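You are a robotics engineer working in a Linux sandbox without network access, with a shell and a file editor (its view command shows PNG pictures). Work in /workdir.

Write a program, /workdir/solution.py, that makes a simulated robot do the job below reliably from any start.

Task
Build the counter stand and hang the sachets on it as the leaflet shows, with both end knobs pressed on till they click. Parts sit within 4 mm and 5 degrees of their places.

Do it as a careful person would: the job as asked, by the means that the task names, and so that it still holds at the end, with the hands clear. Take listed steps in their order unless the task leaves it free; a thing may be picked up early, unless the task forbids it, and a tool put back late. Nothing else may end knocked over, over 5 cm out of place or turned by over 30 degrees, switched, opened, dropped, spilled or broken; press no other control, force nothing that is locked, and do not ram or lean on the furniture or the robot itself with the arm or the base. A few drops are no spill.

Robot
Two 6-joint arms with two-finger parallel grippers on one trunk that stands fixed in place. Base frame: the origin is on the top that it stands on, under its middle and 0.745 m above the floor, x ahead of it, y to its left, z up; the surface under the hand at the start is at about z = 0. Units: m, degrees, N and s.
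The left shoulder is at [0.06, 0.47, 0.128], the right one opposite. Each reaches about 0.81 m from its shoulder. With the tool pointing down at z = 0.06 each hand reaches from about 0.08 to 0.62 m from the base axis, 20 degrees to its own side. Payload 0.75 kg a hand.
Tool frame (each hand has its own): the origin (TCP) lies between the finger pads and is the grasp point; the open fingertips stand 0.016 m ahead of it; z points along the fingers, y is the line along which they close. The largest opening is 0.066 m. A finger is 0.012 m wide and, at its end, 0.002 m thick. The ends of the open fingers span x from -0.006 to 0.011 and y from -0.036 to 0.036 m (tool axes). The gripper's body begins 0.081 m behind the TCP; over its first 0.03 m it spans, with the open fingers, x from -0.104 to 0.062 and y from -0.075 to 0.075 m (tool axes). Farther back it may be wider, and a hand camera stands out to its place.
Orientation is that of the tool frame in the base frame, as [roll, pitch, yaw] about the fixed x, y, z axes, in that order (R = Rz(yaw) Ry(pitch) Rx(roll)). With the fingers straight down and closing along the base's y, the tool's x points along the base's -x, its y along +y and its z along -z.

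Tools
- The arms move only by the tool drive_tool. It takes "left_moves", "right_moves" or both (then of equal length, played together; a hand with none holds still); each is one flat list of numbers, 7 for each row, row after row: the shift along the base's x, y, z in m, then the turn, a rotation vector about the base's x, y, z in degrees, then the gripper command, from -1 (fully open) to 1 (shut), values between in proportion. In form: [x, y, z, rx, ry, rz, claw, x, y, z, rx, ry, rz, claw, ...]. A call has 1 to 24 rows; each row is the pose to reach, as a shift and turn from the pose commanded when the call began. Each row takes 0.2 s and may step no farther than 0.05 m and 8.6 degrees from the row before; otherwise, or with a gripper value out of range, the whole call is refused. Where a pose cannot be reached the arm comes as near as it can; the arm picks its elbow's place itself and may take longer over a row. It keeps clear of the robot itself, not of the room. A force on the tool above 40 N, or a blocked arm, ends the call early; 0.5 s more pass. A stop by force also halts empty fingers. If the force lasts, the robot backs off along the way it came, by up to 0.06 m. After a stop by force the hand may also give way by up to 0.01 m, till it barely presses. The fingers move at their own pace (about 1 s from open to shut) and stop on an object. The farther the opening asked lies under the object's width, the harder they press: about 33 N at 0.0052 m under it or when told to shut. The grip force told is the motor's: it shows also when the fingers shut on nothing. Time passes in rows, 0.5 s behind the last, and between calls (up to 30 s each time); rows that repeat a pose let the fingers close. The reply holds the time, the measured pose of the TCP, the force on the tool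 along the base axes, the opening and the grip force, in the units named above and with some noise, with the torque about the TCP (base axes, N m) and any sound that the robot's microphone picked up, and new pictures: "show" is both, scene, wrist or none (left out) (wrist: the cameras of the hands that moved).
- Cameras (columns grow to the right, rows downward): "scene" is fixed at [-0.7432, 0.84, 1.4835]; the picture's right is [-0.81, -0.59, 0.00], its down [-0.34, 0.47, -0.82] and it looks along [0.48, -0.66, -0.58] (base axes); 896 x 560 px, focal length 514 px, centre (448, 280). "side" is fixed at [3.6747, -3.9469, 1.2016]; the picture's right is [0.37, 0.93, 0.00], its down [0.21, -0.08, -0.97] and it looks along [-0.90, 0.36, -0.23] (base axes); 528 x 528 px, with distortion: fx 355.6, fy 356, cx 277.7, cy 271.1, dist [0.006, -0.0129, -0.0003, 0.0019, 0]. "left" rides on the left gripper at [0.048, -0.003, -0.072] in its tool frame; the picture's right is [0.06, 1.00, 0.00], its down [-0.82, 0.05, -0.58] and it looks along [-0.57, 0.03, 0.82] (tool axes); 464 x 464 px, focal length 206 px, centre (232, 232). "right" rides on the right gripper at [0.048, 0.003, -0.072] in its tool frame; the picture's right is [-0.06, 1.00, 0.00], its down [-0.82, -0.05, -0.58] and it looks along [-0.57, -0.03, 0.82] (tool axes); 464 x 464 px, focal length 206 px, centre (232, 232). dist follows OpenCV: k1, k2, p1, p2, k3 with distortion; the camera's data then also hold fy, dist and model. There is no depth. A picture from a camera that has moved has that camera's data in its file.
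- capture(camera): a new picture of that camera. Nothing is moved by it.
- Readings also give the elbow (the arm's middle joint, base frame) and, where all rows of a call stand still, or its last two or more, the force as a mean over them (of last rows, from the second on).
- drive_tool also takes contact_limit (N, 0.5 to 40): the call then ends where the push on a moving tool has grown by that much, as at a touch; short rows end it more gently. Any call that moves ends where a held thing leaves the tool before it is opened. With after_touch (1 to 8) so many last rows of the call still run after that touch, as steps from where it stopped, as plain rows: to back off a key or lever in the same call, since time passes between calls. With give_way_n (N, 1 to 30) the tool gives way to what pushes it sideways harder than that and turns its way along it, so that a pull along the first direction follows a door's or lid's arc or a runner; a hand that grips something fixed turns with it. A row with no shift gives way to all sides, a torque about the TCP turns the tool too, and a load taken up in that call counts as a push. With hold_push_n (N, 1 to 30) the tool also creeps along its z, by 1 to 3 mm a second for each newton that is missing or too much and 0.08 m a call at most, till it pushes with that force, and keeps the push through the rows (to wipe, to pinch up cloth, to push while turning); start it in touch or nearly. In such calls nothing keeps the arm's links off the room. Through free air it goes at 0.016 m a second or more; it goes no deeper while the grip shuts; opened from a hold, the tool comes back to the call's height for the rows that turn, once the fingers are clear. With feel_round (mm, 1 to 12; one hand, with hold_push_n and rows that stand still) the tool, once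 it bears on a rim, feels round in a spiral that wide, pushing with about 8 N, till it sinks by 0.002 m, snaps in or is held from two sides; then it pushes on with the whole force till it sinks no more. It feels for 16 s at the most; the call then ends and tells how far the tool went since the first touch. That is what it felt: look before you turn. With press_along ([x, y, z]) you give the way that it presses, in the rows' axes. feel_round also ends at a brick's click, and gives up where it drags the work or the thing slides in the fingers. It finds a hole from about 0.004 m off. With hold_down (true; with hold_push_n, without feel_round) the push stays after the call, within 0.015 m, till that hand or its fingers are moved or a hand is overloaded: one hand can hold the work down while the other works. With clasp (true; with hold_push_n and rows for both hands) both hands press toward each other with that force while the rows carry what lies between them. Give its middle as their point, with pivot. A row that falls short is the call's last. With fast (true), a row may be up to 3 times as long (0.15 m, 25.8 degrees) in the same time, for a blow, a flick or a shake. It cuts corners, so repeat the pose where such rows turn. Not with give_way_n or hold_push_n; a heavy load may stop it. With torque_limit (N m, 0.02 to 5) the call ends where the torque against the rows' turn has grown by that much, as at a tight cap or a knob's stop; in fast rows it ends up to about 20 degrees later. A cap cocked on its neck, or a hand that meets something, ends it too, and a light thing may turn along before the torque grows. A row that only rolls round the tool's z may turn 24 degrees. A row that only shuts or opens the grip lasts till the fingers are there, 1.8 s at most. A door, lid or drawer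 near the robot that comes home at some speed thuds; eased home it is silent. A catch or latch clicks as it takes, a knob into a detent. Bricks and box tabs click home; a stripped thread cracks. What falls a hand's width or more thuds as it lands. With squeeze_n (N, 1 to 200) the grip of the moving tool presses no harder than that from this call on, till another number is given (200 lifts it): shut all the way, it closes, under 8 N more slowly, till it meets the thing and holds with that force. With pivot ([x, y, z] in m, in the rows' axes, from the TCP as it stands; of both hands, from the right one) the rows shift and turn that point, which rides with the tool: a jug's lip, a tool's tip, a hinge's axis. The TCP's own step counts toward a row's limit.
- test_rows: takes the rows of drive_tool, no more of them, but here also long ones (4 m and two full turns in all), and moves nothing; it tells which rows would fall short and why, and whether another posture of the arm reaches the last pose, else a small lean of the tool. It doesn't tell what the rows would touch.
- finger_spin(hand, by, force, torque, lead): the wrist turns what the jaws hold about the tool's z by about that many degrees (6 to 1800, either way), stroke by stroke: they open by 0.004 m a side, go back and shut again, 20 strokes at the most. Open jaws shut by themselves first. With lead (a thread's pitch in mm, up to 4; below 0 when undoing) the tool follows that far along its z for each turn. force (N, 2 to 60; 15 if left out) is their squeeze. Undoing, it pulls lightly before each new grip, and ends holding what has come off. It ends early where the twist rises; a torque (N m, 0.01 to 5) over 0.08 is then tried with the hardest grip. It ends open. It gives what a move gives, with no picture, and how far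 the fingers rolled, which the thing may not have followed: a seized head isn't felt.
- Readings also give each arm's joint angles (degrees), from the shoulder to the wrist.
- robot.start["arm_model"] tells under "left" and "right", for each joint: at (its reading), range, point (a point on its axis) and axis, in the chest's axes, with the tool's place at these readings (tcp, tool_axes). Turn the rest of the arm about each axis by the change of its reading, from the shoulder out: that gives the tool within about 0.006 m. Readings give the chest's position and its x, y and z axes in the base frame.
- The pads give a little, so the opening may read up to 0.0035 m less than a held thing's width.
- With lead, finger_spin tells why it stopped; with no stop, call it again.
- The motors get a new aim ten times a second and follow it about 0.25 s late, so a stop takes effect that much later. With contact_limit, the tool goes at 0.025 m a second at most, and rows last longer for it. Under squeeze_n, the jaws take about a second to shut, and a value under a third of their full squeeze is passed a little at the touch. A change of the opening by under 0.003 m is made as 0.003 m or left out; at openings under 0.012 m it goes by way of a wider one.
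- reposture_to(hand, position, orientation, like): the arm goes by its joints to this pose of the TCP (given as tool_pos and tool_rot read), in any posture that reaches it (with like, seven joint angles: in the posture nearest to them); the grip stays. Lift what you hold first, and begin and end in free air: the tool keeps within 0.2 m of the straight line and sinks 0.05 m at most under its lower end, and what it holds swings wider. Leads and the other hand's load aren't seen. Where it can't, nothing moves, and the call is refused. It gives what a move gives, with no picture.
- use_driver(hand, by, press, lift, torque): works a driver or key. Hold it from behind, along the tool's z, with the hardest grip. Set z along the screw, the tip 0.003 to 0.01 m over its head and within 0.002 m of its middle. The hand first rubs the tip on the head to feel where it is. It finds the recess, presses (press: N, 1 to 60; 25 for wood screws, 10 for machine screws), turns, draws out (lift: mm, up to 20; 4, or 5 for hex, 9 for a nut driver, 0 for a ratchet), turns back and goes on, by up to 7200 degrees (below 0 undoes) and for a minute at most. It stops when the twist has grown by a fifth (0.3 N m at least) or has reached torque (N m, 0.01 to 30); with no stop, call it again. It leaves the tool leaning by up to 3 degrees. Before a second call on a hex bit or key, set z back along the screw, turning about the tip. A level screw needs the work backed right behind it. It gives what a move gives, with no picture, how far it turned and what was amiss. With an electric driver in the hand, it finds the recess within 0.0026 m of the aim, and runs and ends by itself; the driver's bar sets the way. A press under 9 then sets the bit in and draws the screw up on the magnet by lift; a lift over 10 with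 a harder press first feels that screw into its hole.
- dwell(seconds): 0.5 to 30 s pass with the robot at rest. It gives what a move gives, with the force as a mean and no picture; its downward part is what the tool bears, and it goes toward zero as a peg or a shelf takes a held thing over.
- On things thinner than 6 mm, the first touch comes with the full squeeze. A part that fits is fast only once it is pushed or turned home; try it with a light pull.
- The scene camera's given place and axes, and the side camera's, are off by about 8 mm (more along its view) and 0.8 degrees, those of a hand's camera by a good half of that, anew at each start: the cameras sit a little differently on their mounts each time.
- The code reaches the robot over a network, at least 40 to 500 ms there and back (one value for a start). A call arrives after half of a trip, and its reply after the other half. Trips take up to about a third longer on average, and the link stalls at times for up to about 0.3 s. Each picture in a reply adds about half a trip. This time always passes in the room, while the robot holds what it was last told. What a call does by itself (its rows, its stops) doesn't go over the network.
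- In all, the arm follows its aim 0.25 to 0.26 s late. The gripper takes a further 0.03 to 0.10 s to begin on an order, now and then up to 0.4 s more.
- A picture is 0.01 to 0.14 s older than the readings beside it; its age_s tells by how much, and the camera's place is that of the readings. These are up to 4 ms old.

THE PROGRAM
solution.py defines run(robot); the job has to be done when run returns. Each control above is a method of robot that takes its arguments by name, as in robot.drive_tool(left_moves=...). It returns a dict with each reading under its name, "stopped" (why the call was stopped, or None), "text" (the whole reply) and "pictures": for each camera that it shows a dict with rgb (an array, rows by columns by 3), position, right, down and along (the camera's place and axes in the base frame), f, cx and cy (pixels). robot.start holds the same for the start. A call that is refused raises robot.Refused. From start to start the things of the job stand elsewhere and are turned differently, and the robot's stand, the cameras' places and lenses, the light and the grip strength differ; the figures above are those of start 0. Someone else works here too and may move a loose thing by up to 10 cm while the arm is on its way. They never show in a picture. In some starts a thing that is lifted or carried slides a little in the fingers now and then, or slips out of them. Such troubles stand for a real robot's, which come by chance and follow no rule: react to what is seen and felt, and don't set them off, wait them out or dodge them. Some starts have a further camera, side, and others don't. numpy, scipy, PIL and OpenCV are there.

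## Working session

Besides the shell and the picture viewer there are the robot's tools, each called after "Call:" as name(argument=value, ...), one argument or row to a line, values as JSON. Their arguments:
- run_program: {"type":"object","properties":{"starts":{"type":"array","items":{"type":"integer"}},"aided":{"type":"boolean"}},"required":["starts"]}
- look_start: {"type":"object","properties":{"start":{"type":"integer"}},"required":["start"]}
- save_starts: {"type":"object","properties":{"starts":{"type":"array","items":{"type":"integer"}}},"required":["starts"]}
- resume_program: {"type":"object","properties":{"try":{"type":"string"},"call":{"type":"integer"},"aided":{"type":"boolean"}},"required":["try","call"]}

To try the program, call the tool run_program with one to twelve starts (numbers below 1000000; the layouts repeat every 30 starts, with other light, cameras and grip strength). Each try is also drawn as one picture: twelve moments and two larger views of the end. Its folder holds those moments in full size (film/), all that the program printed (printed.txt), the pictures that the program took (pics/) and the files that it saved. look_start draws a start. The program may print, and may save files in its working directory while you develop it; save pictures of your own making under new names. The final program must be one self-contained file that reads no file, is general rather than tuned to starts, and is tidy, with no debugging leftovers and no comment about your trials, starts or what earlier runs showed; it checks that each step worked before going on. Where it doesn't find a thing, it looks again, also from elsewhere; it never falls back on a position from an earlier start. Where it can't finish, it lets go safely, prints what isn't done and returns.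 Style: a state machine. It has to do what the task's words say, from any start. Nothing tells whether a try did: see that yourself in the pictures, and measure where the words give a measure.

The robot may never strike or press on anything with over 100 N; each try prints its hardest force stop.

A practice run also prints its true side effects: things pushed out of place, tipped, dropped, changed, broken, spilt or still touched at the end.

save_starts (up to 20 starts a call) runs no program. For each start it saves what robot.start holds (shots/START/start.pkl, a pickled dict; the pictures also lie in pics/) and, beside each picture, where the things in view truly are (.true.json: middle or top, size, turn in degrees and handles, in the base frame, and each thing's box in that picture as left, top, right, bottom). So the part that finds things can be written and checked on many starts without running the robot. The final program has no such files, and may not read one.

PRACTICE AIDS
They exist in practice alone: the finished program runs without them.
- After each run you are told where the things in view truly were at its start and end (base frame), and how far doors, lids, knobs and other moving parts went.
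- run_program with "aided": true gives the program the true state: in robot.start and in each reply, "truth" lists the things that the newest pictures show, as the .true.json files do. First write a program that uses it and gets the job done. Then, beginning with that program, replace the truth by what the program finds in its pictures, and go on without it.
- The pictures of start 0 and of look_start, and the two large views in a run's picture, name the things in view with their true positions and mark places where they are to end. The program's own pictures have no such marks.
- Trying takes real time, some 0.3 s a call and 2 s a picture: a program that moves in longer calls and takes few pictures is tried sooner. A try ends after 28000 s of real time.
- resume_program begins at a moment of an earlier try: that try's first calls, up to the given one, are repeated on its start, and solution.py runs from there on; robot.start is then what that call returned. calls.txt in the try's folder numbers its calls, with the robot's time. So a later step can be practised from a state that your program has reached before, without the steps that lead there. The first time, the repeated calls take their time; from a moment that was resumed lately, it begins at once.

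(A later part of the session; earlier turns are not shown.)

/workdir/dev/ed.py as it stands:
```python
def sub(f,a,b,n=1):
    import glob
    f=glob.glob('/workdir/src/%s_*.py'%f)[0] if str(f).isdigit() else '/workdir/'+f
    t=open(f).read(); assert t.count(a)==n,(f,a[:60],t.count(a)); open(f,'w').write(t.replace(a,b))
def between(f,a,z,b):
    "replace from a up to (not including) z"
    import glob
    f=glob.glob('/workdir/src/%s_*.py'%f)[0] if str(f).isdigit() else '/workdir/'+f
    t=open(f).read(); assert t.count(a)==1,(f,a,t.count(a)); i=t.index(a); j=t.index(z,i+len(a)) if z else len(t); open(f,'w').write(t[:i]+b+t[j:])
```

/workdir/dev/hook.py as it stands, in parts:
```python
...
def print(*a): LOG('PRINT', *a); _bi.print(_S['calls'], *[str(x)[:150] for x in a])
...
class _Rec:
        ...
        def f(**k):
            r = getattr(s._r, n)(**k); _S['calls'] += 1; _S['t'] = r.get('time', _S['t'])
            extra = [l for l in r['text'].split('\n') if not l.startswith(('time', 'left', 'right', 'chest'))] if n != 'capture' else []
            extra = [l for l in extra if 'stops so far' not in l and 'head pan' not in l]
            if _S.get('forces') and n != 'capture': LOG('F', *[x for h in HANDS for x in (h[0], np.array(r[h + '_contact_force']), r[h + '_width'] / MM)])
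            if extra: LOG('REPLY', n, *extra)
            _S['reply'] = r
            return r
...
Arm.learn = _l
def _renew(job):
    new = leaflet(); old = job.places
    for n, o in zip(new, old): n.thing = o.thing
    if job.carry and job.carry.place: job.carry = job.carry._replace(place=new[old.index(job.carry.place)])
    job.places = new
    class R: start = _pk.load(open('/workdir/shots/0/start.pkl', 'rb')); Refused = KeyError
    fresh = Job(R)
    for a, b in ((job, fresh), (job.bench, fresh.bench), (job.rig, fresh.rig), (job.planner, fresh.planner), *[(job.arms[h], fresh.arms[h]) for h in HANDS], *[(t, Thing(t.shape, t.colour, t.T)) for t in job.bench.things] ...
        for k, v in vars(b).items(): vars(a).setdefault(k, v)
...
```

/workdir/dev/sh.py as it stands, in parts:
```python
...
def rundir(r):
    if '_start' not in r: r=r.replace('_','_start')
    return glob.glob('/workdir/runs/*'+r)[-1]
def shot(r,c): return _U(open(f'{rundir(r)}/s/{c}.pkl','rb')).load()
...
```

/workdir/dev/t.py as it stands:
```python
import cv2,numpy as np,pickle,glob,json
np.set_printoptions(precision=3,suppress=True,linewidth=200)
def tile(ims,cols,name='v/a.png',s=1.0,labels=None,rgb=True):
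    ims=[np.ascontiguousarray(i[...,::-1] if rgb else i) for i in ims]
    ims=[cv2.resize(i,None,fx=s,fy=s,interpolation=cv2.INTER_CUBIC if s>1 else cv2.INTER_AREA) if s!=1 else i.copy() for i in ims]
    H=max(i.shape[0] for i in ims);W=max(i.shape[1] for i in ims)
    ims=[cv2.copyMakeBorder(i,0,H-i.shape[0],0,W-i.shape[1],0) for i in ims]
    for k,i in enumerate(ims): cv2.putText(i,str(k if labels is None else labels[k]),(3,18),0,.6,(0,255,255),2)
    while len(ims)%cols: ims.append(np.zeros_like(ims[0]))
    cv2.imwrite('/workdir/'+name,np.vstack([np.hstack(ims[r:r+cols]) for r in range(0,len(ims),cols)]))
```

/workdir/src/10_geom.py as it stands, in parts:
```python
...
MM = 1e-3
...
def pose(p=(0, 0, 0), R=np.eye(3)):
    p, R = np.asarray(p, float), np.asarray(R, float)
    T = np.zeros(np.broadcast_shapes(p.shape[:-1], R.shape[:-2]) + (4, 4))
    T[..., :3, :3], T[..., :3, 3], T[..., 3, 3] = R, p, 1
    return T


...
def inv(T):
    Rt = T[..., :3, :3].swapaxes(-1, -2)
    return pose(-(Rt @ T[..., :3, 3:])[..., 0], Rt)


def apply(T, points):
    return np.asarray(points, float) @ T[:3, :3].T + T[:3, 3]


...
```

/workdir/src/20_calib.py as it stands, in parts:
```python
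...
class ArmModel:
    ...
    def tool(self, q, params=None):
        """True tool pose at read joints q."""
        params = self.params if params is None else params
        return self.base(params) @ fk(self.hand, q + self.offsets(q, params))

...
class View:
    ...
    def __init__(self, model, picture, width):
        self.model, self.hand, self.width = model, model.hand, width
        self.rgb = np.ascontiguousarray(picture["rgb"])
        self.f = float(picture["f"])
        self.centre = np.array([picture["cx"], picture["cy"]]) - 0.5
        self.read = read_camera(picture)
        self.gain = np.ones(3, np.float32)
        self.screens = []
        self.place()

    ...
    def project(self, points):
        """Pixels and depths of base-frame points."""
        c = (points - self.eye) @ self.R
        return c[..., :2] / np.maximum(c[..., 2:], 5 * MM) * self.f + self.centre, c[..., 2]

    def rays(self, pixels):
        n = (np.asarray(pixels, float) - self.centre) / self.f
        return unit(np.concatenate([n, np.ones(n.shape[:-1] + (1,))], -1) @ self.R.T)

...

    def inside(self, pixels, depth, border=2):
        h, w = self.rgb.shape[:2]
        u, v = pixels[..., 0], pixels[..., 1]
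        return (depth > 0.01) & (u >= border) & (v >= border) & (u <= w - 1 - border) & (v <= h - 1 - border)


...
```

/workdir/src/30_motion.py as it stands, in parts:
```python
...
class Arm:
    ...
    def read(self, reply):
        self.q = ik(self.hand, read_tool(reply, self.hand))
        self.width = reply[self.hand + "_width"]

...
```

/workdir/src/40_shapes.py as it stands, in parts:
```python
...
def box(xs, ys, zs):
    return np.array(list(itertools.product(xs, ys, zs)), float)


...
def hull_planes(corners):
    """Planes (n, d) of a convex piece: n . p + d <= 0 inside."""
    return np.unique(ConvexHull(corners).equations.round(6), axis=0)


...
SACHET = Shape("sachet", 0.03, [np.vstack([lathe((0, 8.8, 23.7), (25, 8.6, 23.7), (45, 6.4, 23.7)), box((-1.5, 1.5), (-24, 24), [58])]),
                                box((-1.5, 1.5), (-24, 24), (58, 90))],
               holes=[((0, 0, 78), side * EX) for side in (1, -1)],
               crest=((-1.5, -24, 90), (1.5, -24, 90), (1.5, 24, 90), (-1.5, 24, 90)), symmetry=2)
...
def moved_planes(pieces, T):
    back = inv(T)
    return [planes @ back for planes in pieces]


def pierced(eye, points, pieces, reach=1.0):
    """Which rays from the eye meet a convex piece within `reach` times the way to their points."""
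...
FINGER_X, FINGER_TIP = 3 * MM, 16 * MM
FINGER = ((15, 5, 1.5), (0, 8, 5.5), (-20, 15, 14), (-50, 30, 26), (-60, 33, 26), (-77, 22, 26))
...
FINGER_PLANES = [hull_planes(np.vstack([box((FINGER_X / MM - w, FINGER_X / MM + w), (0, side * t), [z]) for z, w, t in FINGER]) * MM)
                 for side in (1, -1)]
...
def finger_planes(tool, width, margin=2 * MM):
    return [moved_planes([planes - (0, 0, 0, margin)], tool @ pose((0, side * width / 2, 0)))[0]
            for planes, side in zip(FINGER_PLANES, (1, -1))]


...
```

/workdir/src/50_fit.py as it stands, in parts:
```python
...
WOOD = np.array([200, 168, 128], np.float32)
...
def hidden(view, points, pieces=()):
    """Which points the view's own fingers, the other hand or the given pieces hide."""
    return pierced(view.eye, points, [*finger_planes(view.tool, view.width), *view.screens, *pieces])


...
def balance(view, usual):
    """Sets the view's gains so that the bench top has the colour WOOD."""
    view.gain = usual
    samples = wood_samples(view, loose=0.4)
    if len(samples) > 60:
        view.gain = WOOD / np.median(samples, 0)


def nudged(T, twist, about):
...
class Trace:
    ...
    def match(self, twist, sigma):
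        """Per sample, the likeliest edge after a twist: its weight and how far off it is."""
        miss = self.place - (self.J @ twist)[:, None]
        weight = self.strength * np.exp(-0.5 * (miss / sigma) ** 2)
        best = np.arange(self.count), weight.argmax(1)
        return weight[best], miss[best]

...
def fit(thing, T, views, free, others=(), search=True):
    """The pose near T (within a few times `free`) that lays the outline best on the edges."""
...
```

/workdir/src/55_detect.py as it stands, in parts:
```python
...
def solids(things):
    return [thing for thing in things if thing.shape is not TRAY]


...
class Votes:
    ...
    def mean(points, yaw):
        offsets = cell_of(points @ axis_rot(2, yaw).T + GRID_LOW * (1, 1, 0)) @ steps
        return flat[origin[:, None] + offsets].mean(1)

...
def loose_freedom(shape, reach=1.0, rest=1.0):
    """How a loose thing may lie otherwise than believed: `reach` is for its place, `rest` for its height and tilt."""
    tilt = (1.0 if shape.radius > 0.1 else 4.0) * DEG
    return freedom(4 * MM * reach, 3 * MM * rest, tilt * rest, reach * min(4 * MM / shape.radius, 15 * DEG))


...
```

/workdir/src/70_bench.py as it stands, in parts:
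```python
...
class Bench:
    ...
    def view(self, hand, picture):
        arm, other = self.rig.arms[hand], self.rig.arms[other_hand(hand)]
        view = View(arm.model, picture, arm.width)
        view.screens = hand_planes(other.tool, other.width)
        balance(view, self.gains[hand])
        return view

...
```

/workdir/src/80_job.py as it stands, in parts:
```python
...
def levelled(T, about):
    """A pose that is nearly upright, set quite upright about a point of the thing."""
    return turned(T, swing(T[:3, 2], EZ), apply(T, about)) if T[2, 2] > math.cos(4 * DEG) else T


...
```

```bash
cd /workdir && cat > /tmp/fing.py <<'P'
exec(open('/workdir/dev/sh.py').read().split("if __name__")[0])
INNER=eval(sys.argv[1])
NEW=[hull_planes(np.vstack([box((3-w,3+w),[side*t],[z]) for (z,w,t),wi in zip(FINGER,INNER)]+[box((3-wi,3+wi),[0],[z]) for (z,w,t),wi in zip(FINGER,INNER)])*MM) for side in (1,-1)]
ims=[]
for r,c in (('026_27',208),('026_27',221),('026_6',341),('026_6',272),('026_0',None),('026_5',None)):
    if c is None: c=sorted(int(f.split('/')[-1][:-4]) for f in glob.glob(rundir(r)+'/s/*.pkl'))[3 if r=='026_0' else 40]
    v=shot(r,c)['views'][0]
    im=np.uint8(255*np.clip(v.rgb*v.gain/255,0,1)**.5); P=v.eye+v.rays(np.indices((464,464)).T.reshape(-1,2))
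    for planes,col in ((FINGER_PLANES,(255,0,255)),(NEW,(0,255,255))):
        pcs=[moved_planes([p],v.tool@pose((0,s*v.width/2,0)))[0] for p,s in zip(planes,(1,-1))]
        m=np.uint8(np.concatenate([pierced(v.eye,p,pcs) for p in np.array_split(P,20)]).reshape(464,464)); im[m-cv2.erode(m,np.ones((3,3)))>0]=col
    ims.append(np.ascontiguousarray(im[170:]))
cv2.imwrite('v/a.png',np.vstack([np.hstack(ims[:3]),np.hstack(ims[3:])])[...,::-1])
P
python /tmp/fing.py "(5,8,12,17,18,18)"
```

```text
(no output)
```

View /workdir/v/a.png

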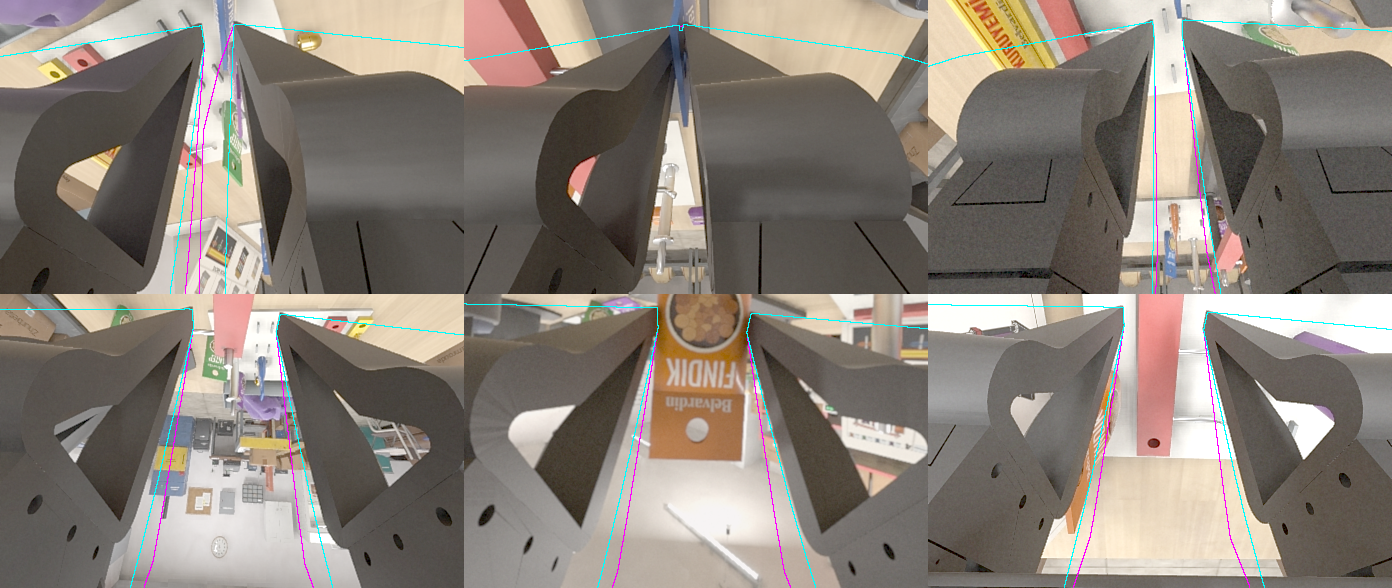

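```bash
cd /workdir && python - <<'P'
exec(open('dev/ed.py').read())
sub(20,'''    def inside(self, pixels, depth, border=2):''','''    def dark(self, points):
        """Which points show on or beside pixels that are as dark and dull as the fingers."""
        if self.dull is None:
            colours = cv2.blur(self.rgb, (3, 3)) * (self.gain / 255)
            self.dull = cv2.dilate(((np.ptp(colours, axis=2) < 0.12) & (colours.max(2) < 0.5)).astype(np.uint8), np.ones((5, 5), np.uint8)) > 0
        u, v = np.clip(np.rint(self.project(points)[0]).astype(int), 0, np.array(self.dull.shape[::-1]) - 1).T
        return self.dull[v, u]

    def inside(self, pixels, depth, border=2):''')
sub(20,'''        self.screens = []
''','''        self.screens, self.dull = [], None
''')
sub(50,'''    return pierced(view.eye, points, [*finger_planes(view.tool, view.width), *view.screens, *pieces])''',
'''    return (pierced(view.eye, points, finger_planes(view.tool, view.width)) & view.dark(points)
            | pierced(view.eye, points, [*view.screens, *pieces]))''')
sub(50,'''        view.gain = WOOD / np.median(samples, 0)
''','''        view.gain = WOOD / np.median(samples, 0)
    view.dull = None
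''')
P
echo "View.dull=None" >> dev/u.py; sed -i 's/^def _renew(job):/View.dull = None\ndef _renew(job):/' dev/hook.py
cat > /tmp/pk.py <<'P'
# replay sachet picks: error of the fitted y against the grip measured later
exec(open('/workdir/dev/sh.py').read().split("if __name__")[0])
import re
rows=[]
for r in sorted(glob.glob('runs/02[46]_*'))[int(sys.argv[1])::2]:
    r=r[5:]; calls=sorted(int(f.split('/')[-1][:-4]) for f in glob.glob(rundir(r)+'/s/*.pkl'))
    for l in open(rundir(r)+'/log.txt'):
        m=re.match(r'(\d+) \d+ == pick \w+ \w+ sachet step',l)
        if not m: continue
        c=[k for k in calls if k>int(m[1])][:5]
        if len(c)<5: continue
        A,B,E=shot(r,c[0]),shot(r,c[1]),shot(r,c[4]); ca=A['carry']
        if not E['carry'] or not E['grips'][ca.hand][1] or len(E['views'])<2 or len(B['views'])>1 or A['carry'].thing.lost: continue
        tip=apply(inv(E['grips'][ca.hand][0]),(FINGER_X,0,FINGER_TIP)); want=apply(ca.grasp.G,(FINGER_X,0,FINGER_TIP))
        true=B['carry'].thing.T@pose((want-tip)*(0,1,1))
        t=ca.thing; t.T=ca.stance; oth=[x for x in solids(A['things']) if not x.lost]
        e0=(inv(true)@t.T@(0,0,.07,1))[1]
        for D,reach in ((A,1.3),(B,.5)):
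            t.T=levelled(t.T,t.shape.middle); f=fit(t,t.T,D['views'],loose_freedom(SACHET,reach,.3),oth); t.T=f.T
        e=(inv(true)@t.T@(0,0,.07,1))[1]
        rows.append((e0/MM,(tip-want)[1]/MM,e/MM,f.count,(tip-want)[2]/MM))
        if max(abs(rows[-1][1]),abs(rows[-1][2]))>2.5: print(r,c[0],np.round(rows[-1],1))
R=np.array(rows); print(len(R),'mean',R.mean(0).round(2),'sd',R.std(0).round(2))
P
(python /tmp/pk.py 0 > /tmp/a.txt & python /tmp/pk.py 1; wait; cat /tmp/a.txt)
```

```text
024_start3 392 [-2.5 -2.7 -2.7 68.   2.5]
024_start3 641 [ 2.3  3.9 -0.7 72.  -2. ]
024_start6 315 [ 1.7 -0.8 -3.  74.   2.5]
024_start6 513 [-1.6  0.1 -4.7 71.  -2.7]
024_start8 271 [-0.7 -5.5 -2.8 38.  -1.4]
026_start27 208 [ 0.9  7.  -0.7 33.  -0.7]
026_start27 347 [ 5.5  4.1  4.1 75.   2.2]
026_start27 543 [ 0.8  3.   3.2 66.   2.2]
026_start27 577 [-3.3 -3.   1.  42.   3.1]
026_start27 745 [ 2.7 -3.8  2.5 71.  -0.5]
026_start27 780 [ 0.2 -3.   0.7 67.  -0.2]
026_start27 928 [-3.9 -3.1 -3.1 62.   3.2]
51 mean [-0.19 -0.13 -0.24 68.98  0.39] sd [1.61 2.01 1.58 8.53 1.88]
024_start11 786 [ 0.  -2.7 -2.8 67.   0.8]
026_start0 531 [ 3.1  1.7  4.6 72.  -0.7]
026_start0 567 [ 2.8  0.9  3.8 60.  -1.2]
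026_start0 597 [ 0.9 -4.8 -3.6 61.  -0.5]
026_start2 325 [ 0.6  0.4 -3.4 70.   0.8]
026_start2 665 [-0.   2.5 -3.5 63.  -2.9]
52 mean [-0.01 -0.25 -0.21 70.15 -0.01] sd [1.72 1.34 1.62 4.02 1.79]
```

```bash
cd /workdir && wc -l src/*
```

```text
   202 src/10_geom.py
   265 src/20_calib.py
   200 src/30_motion.py
   216 src/40_shapes.py
   262 src/50_fit.py
   321 src/55_detect.py
   166 src/60_room.py
   156 src/62_grasps.py
   240 src/65_plan.py
   227 src/70_bench.py
   482 src/80_job.py
  2737 total
```

```bash
cd /workdir && cat src/80_job.py
```

```text
# ----------------------------------------------------------------------------
# The job, as a state machine: each state does one thing and returns the next.
# ----------------------------------------------------------------------------
FOOT_DRAG, FOOT_LIFT = 9.0, 6.0                 # N at the pin while the foot is swung
KNOB_PUSHES = (10, 16, 21, 25, 29, 33, 37)      # N, one after the other till the knob clicks
DOME_GAP, DOME_BACK = 12 * MM, 17 * MM          # the fingertips' gap on a knob's dome, and how far that is behind their grasp
TRIALS = [radius * MM * np.array([math.cos(2.4 * k), math.sin(2.4 * k)])       # how far aside each trial on a pin is made
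          for k, radius in enumerate((0, 0, 1.5, 1.8, 2, 2.3))]
SWEEP = [np.array([x, y, 0]) for x in (0.16, 0.36) for y in (-0.42, -0.22, -0.05, 0.05, 0.22, 0.42)]
TALLEST = 0.14      # of the loose things; the hands stay over it while one is lost


def levelled(T, about):
    """A pose that is nearly upright, set quite upright about a point of the thing."""
    return turned(T, swing(T[:3, 2], EZ), apply(T, about)) if T[2, 2] > math.cos(4 * DEG) else T


def gripping(arm, grasp):
    return max(grasp.width - 4.5 * MM, 0.8 * MM) < arm.width < grasp.width + 3 * MM


class Job:
    MOST_TROUBLES = 25

    def __init__(self, robot):
        self.rig = Rig(robot)
        self.arms, self.bench = self.rig.arms, Bench(self.rig)
        self.planner, self.places = Planner(self.bench), leaflet()
        self.carry = self.seat = self.swing = None
        self.watched, self.unchecked, self.doubts = False, False, []
        self.troubles = self.setbacks = self.swings = self.corrections = 0

    def run(self, state):
        while state:
            try:
                state = state()
            except Trouble as trouble:
                self.note(trouble)
                state = self.recover if self.troubles < self.MOST_TROUBLES else self.finish

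    def note(self, trouble):
        print("Trouble:", trouble)
        self.troubles += 1

    # Moves.
    def travel(self, hand, onward, opening):
        """Takes a hand, clear of everything, to the start of a joint path; the other hand makes way if need be."""
        arm, other = self.arms[hand], self.arms[other_hand(hand)]
        width = arm.width if arm.held else max(opening, arm.width)
        for making_way in (False, True):
            if making_way:
                self.rest(other.hand)
            cloud = arm_cloud(other, other.q, other.width)
            if Room(arm, [cloud]).gaps(onward, width, True).min() > 0.02:
                route = self.bench.room(hand, extra=[cloud]).route(arm.q, onward[0], width, making_way)
                if route is not None:
                    return self.run_route(arm, route, opening)
        raise Trouble("no clear way was found for the %s hand" % hand)

    def run_route(self, arm, route, opening):
        arm.opening = opening
        rows = [paced({arm.hand: part}, STEADY if clearance < 0.025 else 0.03 if arm.held else FAST)[arm.hand] for part, clearance in route]
        self.rig.follow({arm.hand: np.vstack(rows)})
        if arm.adrift:
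            self.rig.synchronise(arm.hand)
        if arm.held:
            arm.held.T = arm.tool @ arm.grip

    def rest(self, hand):
        arm, other = self.arms[hand], self.arms[other_hand(hand)]
        if np.abs(arm.q - rest_joints(arm)).max() > 2 * DEG:
            route = self.bench.room(hand, extra=[arm_cloud(other, other.q, other.width)]).route(arm.q, rest_joints(arm), arm.width)
            if route is None:
                raise Trouble("the %s hand finds no clear way back" % hand)
            self.run_route(arm, route, arm.opening)

    def approach(self, hand, opening, *poses):
        """Travels to the first of the tool poses, with the way through the others free of the other arm."""
        self.travel(hand, self.arms[hand].line(*poses), opening)

    def watch(self, hand, target, points, extra=(), screens=(), floor=0.0, **wishes):
        """Brings a hand's camera to see the points; tells whether it could."""
        arm, other = self.arms[hand], self.arms[other_hand(hand)]
        room = self.bench.room(hand, extra=[arm_cloud(other, other.q, other.width), *extra], floor=floor)
        for goal in self.planner.vantage(hand, target, points, room, screens, **wishes):
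            route = room.route(arm.q, goal, arm.width, thorough=False)
            if route is not None:
                self.run_route(arm, route, arm.opening)
                return True
        return False

    def take(self, hand, thing, grasp, stance, onward=()):
        """Brings a hand down on a thing, steering by its camera, and closes it; gives the tool pose aimed at."""
        arm, rig = self.arms[hand], self.rig
        tips = apply(grasp.G, (FINGER_X, 0, FINGER_TIP - 8 * MM))
        self.bench.views = []
        self.approach(hand, grasp.opening, shifted(stance @ grasp.G, HOVER * EZ), stance @ grasp.G, *onward)
        for rise, reach in ((0.025, 1.3), (0, 0.5)):
            view = self.bench.look(hand)
            thing.T = levelled(thing.T, thing.shape.middle)
            thing.lost = not self.bench.sight(thing, [view], loose_freedom(thing.shape, reach, 0.3))
            SHOT(self, [view], apply(thing.T, tips))  #dev
            if thing.lost:
                raise Trouble("the %s is not where it was" % thing)
            thing.T = spun_like(thing.shape, thing.T, stance)
            goal = shifted(levelled(thing.T, tips) @ grasp.G, rise * EZ)
            rig.move(hand, shifted(goal, (arm.tool[2, 3] - goal[2, 3]) * 0.7 * EZ), goal)
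        rig.settle(hand, goal, np.zeros(3), 1.2 * MM)
        if gap(arm.tool, goal)[0] > 4.5 * MM:
            self.planner.failures += [self.carry] * 2 * bool(self.carry)
            rig.move(hand, shifted(arm.tool, HOVER * EZ))
            raise Trouble("the %s hand does not get to the %s" % (hand, thing))
        rig.set_fingers(hand, 0.0, grasp.squeeze)
        LOG("grip", arm.width / MM, grasp.width / MM, (arm.tool[:3, 3] - goal[:3, 3]) / MM)  #dev
        if not gripping(arm, grasp):
            thing.lost = True
            rig.set_fingers(hand, grasp.opening)
            rig.move(hand, shifted(arm.tool, HOVER * EZ))
            raise Trouble("the fingers did not close on the %s" % thing)
        return goal

    def draw_off(self):
        """Takes the held thing off the pins or the peg, if it is on them; tells whether it was."""
        arm, place = self.arms[self.carry.hand], self.carry.place
        arm.held.T = arm.tool @ arm.grip
        way = place.way_out(arm.held) if place else []
        if way:
            here = place.miss(arm.held).mean(0) * (place.along == 0, 0, 1)
            self.rig.move(arm.hand, *[shifted(arm.tool, place.seat()[:3, :3] @ (shift - here)) for shift in way], speed=CREEP, free=False)
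        return bool(way)

    def let_go(self, back=None):
        """Opens the hand and draws it back, the usual way for its grasp or by a given shift."""
        arm = self.arms[self.carry.hand]
        back = HOVER * (arm.tool @ arm.grip)[:3, :3] @ arm.grasp.back if back is None else back
        arm.held = None
        self.rig.set_fingers(arm.hand, arm.grasp.opening)
        self.rig.move(arm.hand, shifted(arm.tool, back), speed=SLOW * 1.5)

    # Looks.
    def stand(self):
        return [place.thing for place in self.places if place.thing and place.shape not in (SACHET, KNOB)]

    def vacant(self):
        """The vacant places of the first step that is not done."""
        vacant = [place for place in self.places if place.thing is None]
        return [place for place in vacant if place.step == vacant[0].step]

    def sense(self, reach=0.3):
        """Looks with both hands at the carried thing and at what is to bear it; a knob is all but hidden by the fingers."""
        hand, thing, place = self.carry.hand, self.carry.thing, self.carry.place
        target, held = apply(place.seat(), place.holes.mean(0)), self.arms[hand].held
        supports = [support.thing for support in place.supports if support.shape is not FOOT]
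        for reach in (reach, 1.2, 2.5):
            views = [self.bench.look(h) for h in (hand, other_hand(hand))[:1 + self.watched]]
            seen = self.bench.align(views, self.stand(), supports + [thing] * (not held), target, reach)
            SHOT(self, views, target)  #dev
            if seen - {thing} and (thing in seen or thing.shape is KNOB):
                return
        if not seen - {thing}:
            raise Trouble("the stand is not seen where it was")
        thing.lost = not held
        raise Trouble("the %s is not seen %s" % (thing, "in the hand" if held else "on the stand"))

    def aim(self, seat, shift):
        """The tool pose that has the held thing at a shift from its seat."""
        arm = self.arms[self.carry.hand]
        return arm.bias @ spun_like(arm.held.shape, seat @ pose(shift), arm.held.T) @ inv(arm.grip)

    def look_over(self, spots):
        """Views of the spots from high up, each from another side than those before."""
        views = []
        for k, spot in enumerate(spots):
            hands = sorted(HANDS, key=lambda hand: norm(spot - SHOULDER[hand]) + 0.12 * (hand == HANDS[k % 2]))
            sights = [unit(spot - view.eye) for view in self.bench.views + views if norm((spot - view.eye)[:2]) < 0.3]
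            points = spot + 0.08 * SPHERE * (1, 1, 0)
            screens = [planes for thing in self.stand() for planes in thing.planes()]
            for hand in hands:
                if self.watch(hand, spot, points, screens=screens, floor=TALLEST, unlike=sights[-4:], distance=0.3, pitch=60 * DEG):
                    views.append(self.bench.look(hand))
                    break
        return views

    # States.
    def survey(self):
        self.bench.survey()
        return self.choose

    def choose(self):
        """Decides what is next: to look for a thing, to check the work, or to go on with the first step that is not done."""
        vacant, self.carry, self.setbacks = self.vacant(), None, 0
        if self.doubts or self.sought():
            return self.search
        if self.unchecked and all(place.shape is not SACHET for place in vacant):
            return self.inspect
        if not any(place.takes(thing) and not thing.lost for place in vacant for thing in self.bench.loose(self.places)):
            return self.finish
        if vacant[0].shape is FOOT:
            return self.clear_way
        self.carry = self.planner.next_carry(self.places, vacant)
        return self.pick

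    def sought(self):
        """The lost things that are worth another search; those that are needed now are worth more."""
        return [thing for thing in self.bench.things
                if thing.lost and thing.searches < 2 + 2 * any(place.takes(thing) for place in self.vacant())]

    def search(self):
        """Looks around where things went missing or went wrong, and the next time all over the bench."""
        bench, sought = self.bench, self.sought()
        near = self.doubts + [thing.middle for thing in sought if not thing.searches]
        spots = [point * (1, 1, 0) + 0.04 * axis_rot(2, k * math.pi / 2) @ EX for point in near[:2] for k in range(4)]
        self.doubts = []
        for thing in sought:
            thing.searches += 1
        views = self.look_over(spots or SWEEP)
        bench.review(views, bench.loose(self.places[1:] if len(self.stand()) == 1 else self.places))
        for place, thing in itertools.product(self.vacant(), sought):
            if thing.lost and place.takes(thing) and place.shape is not FOOT and not place.thing:
                thing.T = place.seat()
                thing.lost = not bench.sight(thing, best_views(thing, views), loose_freedom(thing.shape, 1.5, 0.5), least=0.4)
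                if not thing.lost and place.holds(thing) and place.shape is not KNOB:
                    place.admit(thing)
        SHOT(self, views, np.zeros(3))  #dev
        return self.choose

    def foot(self):
        return next(thing for thing in self.bench.things if thing.shape is FOOT)

    def clear_way(self):
        """Plans how the heavy foot is walked round to face the robot, and stands aside what is in its way."""
        foot, planner = self.foot(), self.planner
        yaw = yaw_of(foot.T[:3, 0])
        astray = max(abs(foot.T[0, 3] - STAND_X) / 0.03, abs(wrap(math.pi - yaw)) / (9 * DEG))
        if astray > 1 + 0.25 * max(self.swings - 3, 0):
            walks = planner.walks(foot)
            self.swing = cheapest(planner.swing(foot, walk) for walk in walks if walk.cost < walks[0].cost + 1.5)
            walk = self.swing or walks[0]
            swept, later = ([Thing(FOOT, foot.colour, T) for T in poses] for poses in (walk.path, walk.later))
            others = [thing for thing in self.bench.loose(self.places) if thing is not foot]
            for thing in sorted(others, key=lambda thing: -thing.middle[2]):
                if (covered([thing]) & covered(swept, 0.008)).any():
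                    self.carry = planner.parking(thing, keep_out=covered(swept + later, 0.04))
                    if self.carry:
                        return self.pick
            if self.swing:
                return self.walk
            if astray > 2:
                pins = np.vstack([apply(T, box([0], [walk.y], (0.04, 0.08, 0.12))) for T in walk.path[:4]])
                self.carry = planner.clearing(pins, others, covered(swept + later, 0.07))
                if self.carry:
                    return self.pick
        foot.T, self.places[0].thing = flat_pose(*foot.T[:2, 3], 0, yaw), foot
        return self.choose

    def walk(self):
        """Swings one end of the foot by its pin, easing its weight."""
        foot, rig, (_, _, path, _, hand, grasp) = self.foot(), self.rig, self.swing
        arm = self.arms[hand]
        self.swings += 1
        grip = inv(path[0]) @ self.take(hand, foot, grasp, path[0], path[1:] @ grasp.G)
        try:
            rig.drag(hand, path @ grip, FOOT_DRAG, FOOT_LIFT)
        except Trouble as trouble:
            self.note(trouble)
            rig.bumps = []
        foot.T = path[norm((path @ grip - arm.tool)[:, :3, 3]).argmin()]
        rig.set_fingers(hand, grasp.opening)
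        rig.move(hand, shifted(arm.tool, HOVER * EZ), speed=STEADY)
        view = self.bench.look(hand)
        foot.lost = not self.bench.sight(foot, [view], freedom(5 * MM, 2 * MM, 0.3 * DEG, 2.5 * DEG))
        SHOT(self, [view], foot.middle)  #dev
        LOG("foot", foot.T[:2, 3] / MM, yaw_of(foot.T[:3, 0]) / DEG, "planned", path[-1][:2, 3] / MM, yaw_of(path[-1][:3, 0]) / DEG)  #dev
        return self.choose

    def pick(self):
        _, hand, thing, grasp, stance, _, place = self.carry
        arm = self.arms[hand]
        goal = self.take(hand, thing, grasp, stance)
        arm.held, arm.grasp, self.rig.clicks = thing, grasp, 0
        arm.grip = shifted(inv(grasp.G), (inv(arm.tool) @ goal)[:3, 3] * (1, 0, 1))
        if not self.draw_off():
            self.rig.move(hand, shifted(arm.tool, HOVER * EZ), speed=STEADY)
        seen = self.bench.measure_grip(arm)
        if not gripping(arm, grasp):
            raise Trouble("the %s did not stay in the hand" % thing)
        if not seen and thing.misgrips < 2 and goal[2, 3] < TALLEST:
            self.rig.move(hand, goal, free=False)
            self.let_go(HOVER * EZ)
            thing.T, thing.lost, thing.misgrips = stance, True, thing.misgrips + 1
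            raise Trouble("the %s does not sit in the hand as it should" % thing)
        return self.bring if place else self.park

    def park(self):
        """Sets the held thing down on the bench."""
        hand, goal = self.carry.hand, self.carry.goal
        arm, thing = self.arms[hand], self.carry.thing
        self.approach(hand, 0.0, shifted(goal, HOVER * EZ) @ inv(arm.grip), goal @ inv(arm.grip))
        self.bench.measure_grip(arm)
        self.rig.move(hand, shifted(goal, 8 * MM * EZ) @ inv(arm.grip))
        self.rig.move(hand, shifted(goal, -3 * MM * EZ) @ inv(arm.grip), speed=CREEP, free=False)
        thing.T, thing.parked = arm.tool @ arm.grip, thing.parked + 1
        LOG("parked at", thing.T[:3, 3] / MM)  #dev
        thing.T[2, 3] = goal[2, 3]
        self.let_go()
        view = self.bench.look(hand)
        thing.lost = not self.bench.sight(thing, [view], loose_freedom(thing.shape, 1.0, 0.4))
        SHOT(self, [view], thing.middle)  #dev
        return self.choose

    def bring(self):
        """Carries the thing to just before its place, and the other hand to where it sees both."""
        hand, thing, place = self.carry.hand, self.carry.thing, self.carry.place
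        arm, seat = self.arms[hand], place.seat()
        final = self.carry.goal @ inv(arm.grip)
        self.approach(hand, 0.0, shifted(final, apply(seat, place.ready) - self.carry.goal[:3, 3]), final)
        way = arm.line(arm.tool, final, shifted(final, HOVER * self.carry.goal[:3, :3] @ arm.grasp.back))
        holes = sorted(apply(seat @ pose(place.poised), place.holes), key=lambda hole: norm(hole - SHOULDER[other_hand(hand)]))
        sight = holes[0] - (arm.tool @ arm.model.mount())[:3, 3]
        before = [unit(holes[0] - self.arms[other_hand(hand)].tool[:3, 3])] * min(self.setbacks, 1)
        self.watched = self.watch(
            other_hand(hand), 0.8 * holes[0] + 0.2 * holes[-1], np.vstack([hole + 12 * MM * SPHERE for hole in holes[:1] + holes]),
            [arm_cloud(arm, way[::3], arm.grasp.opening)],
            hand_planes(arm.tool, arm.width) + [planes for other in self.bench.present() if other is not thing for planes in other.planes()],
            unlike=[unit(sight), unit(sight * (1, 1, 0)), *before])
        for arm in self.arms.values():
            arm.bias = np.eye(4)
        self.sense(1.0)
        self.sense(0.6)
        return self.engage

    def engage(self):
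        """Lines the holes up with the pins or the peg and tries them on, a little aside if they bear on the tips."""
        hand, thing, place = self.carry.hand, self.carry.thing, self.carry.place
        for attempt, step in enumerate(TRIALS):
            aside = np.insert(step, place.along, 0)
            for _ in range(4 if attempt < 2 else 2):
                self.rig.move(hand, self.aim(place.seat(), place.poised + aside))
                self.sense()
                miss = place.miss(thing, place.poised + aside)
                LOG("poised", miss / MM, angle(thing.T[:3, 2], EZ) / DEG)  #dev
                if norm(np.delete(miss, place.along, 1)).max() < place.play and np.abs(miss[:, place.along]).max() < 2.5 * MM:
                    break
            self.seat = place.seat() @ pose(aside)
            for stage in place.entry:
                self.rig.move(hand, *[self.aim(self.seat, shift) for shift in stage], speed=CREEP, free=False)
                self.sense()
                miss = place.miss(thing, stage[-1])
                LOG("entry", miss / MM, angle(thing.T[:3, 2], EZ) / DEG)  #dev
                if miss[:, place.along].max() > 3.5 * MM or norm(np.delete(miss, place.along, 1)).max() > 5 * MM:
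                    break
            else:
                return self.press if thing.shape is KNOB else self.release if underhand(thing.shape, self.carry.grasp) else self.lower
            self.draw_off()
            self.sense(1.2)
        raise Trouble("the %s does not go on" % thing)

    def lower(self):
        """Runs the thing home."""
        hand, thing, place = self.carry.hand, self.carry.thing, self.carry.place
        way = place.onward
        for _ in range(3):
            self.rig.move(hand, *[self.aim(self.seat, shift) for shift in way], speed=CREEP, free=False)
            self.sense()
            miss = place.miss(thing)[:, place.along]
            LOG("home", place.miss(thing) / MM, angle(thing.T[:3, 2], EZ) / DEG)  #dev
            if np.abs(miss).max() < {SACHET: 1.2, POST: 5}.get(thing.shape, 3) * MM:
                break
            way = [way[-1] - 0.6 * np.clip(miss.mean(), -3 * MM, 3 * MM) * np.eye(3)[place.along]]
        if norm(place.miss(thing)).max() > 7 * MM:
            raise Trouble("the %s does not go home" % thing)
        return self.release

    def press(self):
        """Sets the fingertips on the knob's dome and presses harder and harder till it clicks."""
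        arm, rig = self.arms[self.carry.hand], self.rig
        touch = arm.tool @ pose(-DOME_BACK * EZ)
        self.let_go(-(DOME_BACK + 6 * MM) * touch[:3, 2])
        if not rig.clicks:
            rig.set_fingers(arm.hand, DOME_GAP)
            rig.move(arm.hand, touch, speed=CREEP, free=False)
            rest = arm.q
            try:
                for force in itertools.takewhile(lambda _: not rig.clicks, KNOB_PUSHES):
                    rig.push(arm.hand, rest, -force * EZ)
                    LOG("push", force, (arm.tool - arm.model.tool(rest))[:3, 3] / MM, arm.width / MM)  #dev
                SHOT(self, [self.bench.look(h) for h in HANDS], self.carry.thing.middle)  #dev
                rig.push(arm.hand, rest, np.zeros(3))
            except Trouble as trouble:
                self.note(trouble)
                rig.bumps = []
            rig.set_fingers(arm.hand, arm.grasp.opening)
        rig.move(arm.hand, shifted(arm.tool, 0.7 * HOVER * EZ), speed=SLOW * 1.5)
        if not rig.clicks:
            raise Trouble("the knob does not click")
        return self.check

    def release(self):
        thing = self.carry.thing
        self.let_go()
        if underhand(thing.shape, self.carry.grasp):
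            thing.T = spun_like(thing.shape, self.carry.place.seat(), thing.T)
        return self.check

    def check(self):
        """Looks whether the thing sits in its place."""
        thing, place = self.carry.thing, self.carry.place
        if thing.shape is not KNOB:
            self.sense(1.5)
            LOG("left", place.miss(thing) / MM, gap(spun_like(thing.shape, place.seat(), thing.T), thing.T)[1] / DEG)  #dev
            if not place.holds(thing):
                self.sense(1.0)
                self.corrections += 1
                if not place.holds(thing) and (self.corrections < 8 or norm(place.miss(thing)).max() > 8 * MM):
                    raise Trouble("the %s does not sit in its place" % thing)
        place.admit(thing)
        self.unchecked = thing.shape is SACHET or not self.vacant()
        return self.choose

    def inspect(self):
        """Looks at the front of the stand with both hands; the place of a sachet that is gone or astray is vacant again."""
        hung = [place for place in self.places if place.thing and place.shape is SACHET]
        row = hung[-len(PEG_YS):]
        self.unchecked = False
        row.sort(key=lambda place: -place.thing.middle[1])
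        for hand, near in zip(HANDS, (row[:2], row[2:])):
            holes = np.array([apply(place.thing.T, place.holes[0]) for place in near])
            screens = [planes for thing in self.stand() for planes in thing.planes()]
            if not self.watch(hand, holes.mean(0), np.vstack([hole + 15 * MM * SPHERE for hole in holes]), screens=screens,
                              unlike=[EX], pitch=45 * DEG):
                continue
            for reach in (1.0, 0.6):
                view = self.bench.look(hand)
                seen = self.bench.align([view], self.stand(), [place.thing for place in near], holes.mean(0), reach)
                SHOT(self, [view], holes.mean(0))  #dev
            for place in near:
                LOG("inspect", place, place.thing in seen, place.miss(place.thing) / MM, gap(spun_like(SACHET, place.seat(), place.thing.T), place.thing.T)[1] / DEG)  #dev
                thing = place.thing
                thing.lost = thing not in seen and paint_match(thing, thing.T, [view], self.bench.present()) < 0.15
                if thing.lost or not place.holds(thing) and self.vacant() and self.corrections < 8:
                    print("The %s is not in its place any more." % thing)
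                    place.thing, self.corrections = None, self.corrections + 1
        return self.choose

    def recover(self):
        """Goes on after a trouble: with what the hand still holds, or else from a new look at the bench."""
        carry, self.setbacks = self.carry, self.setbacks + 1
        self.planner.failures += [carry] * bool(carry)
        self.doubts, self.rig.bumps = self.doubts + self.rig.bumps, []
        arm = self.arms[carry.hand] if carry else None
        if arm and arm.held and arm.width < arm.grasp.width and not gripping(arm, arm.grasp):
            arm.held.T, arm.held.lost, arm.held = arm.tool @ arm.grip, True, None
        for empty in self.arms.values():
            if not empty.held and empty.opening == 0:
                self.rig.set_fingers(empty.hand, empty.width + 15 * MM)
        if not (arm and arm.held):
            return self.choose
        if arm.held.shape is KNOB and self.rig.clicks and carry.place and carry.place.way_out(arm.held):
            return self.release
        self.draw_off()
        if not self.bench.measure_grip(arm) or self.setbacks > 1:
            self.carry = self.planner.parking(arm.held) or carry._replace(goal=carry.stance, place=None)
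        return self.bring if self.carry.place else self.park

    def finish(self):
        """Sets down what is still held, takes the hands clear and tells what is not done."""
        for hand, arm in self.arms.items():
            try:
                if arm.held:
                    self.draw_off()
                    self.carry = self.planner.parking(arm.held) or self.carry._replace(goal=self.carry.stance, place=None)
                    self.park()
                self.rest(hand)
            except Trouble as trouble:
                self.note(trouble)
        undone = [str(place) for place in self.places if place.thing is None]
        print("Not done: " + "; ".join(undone) if undone else "The stand is built.")


def run(robot):
    job = Job(robot)
    job.run(job.survey)
```

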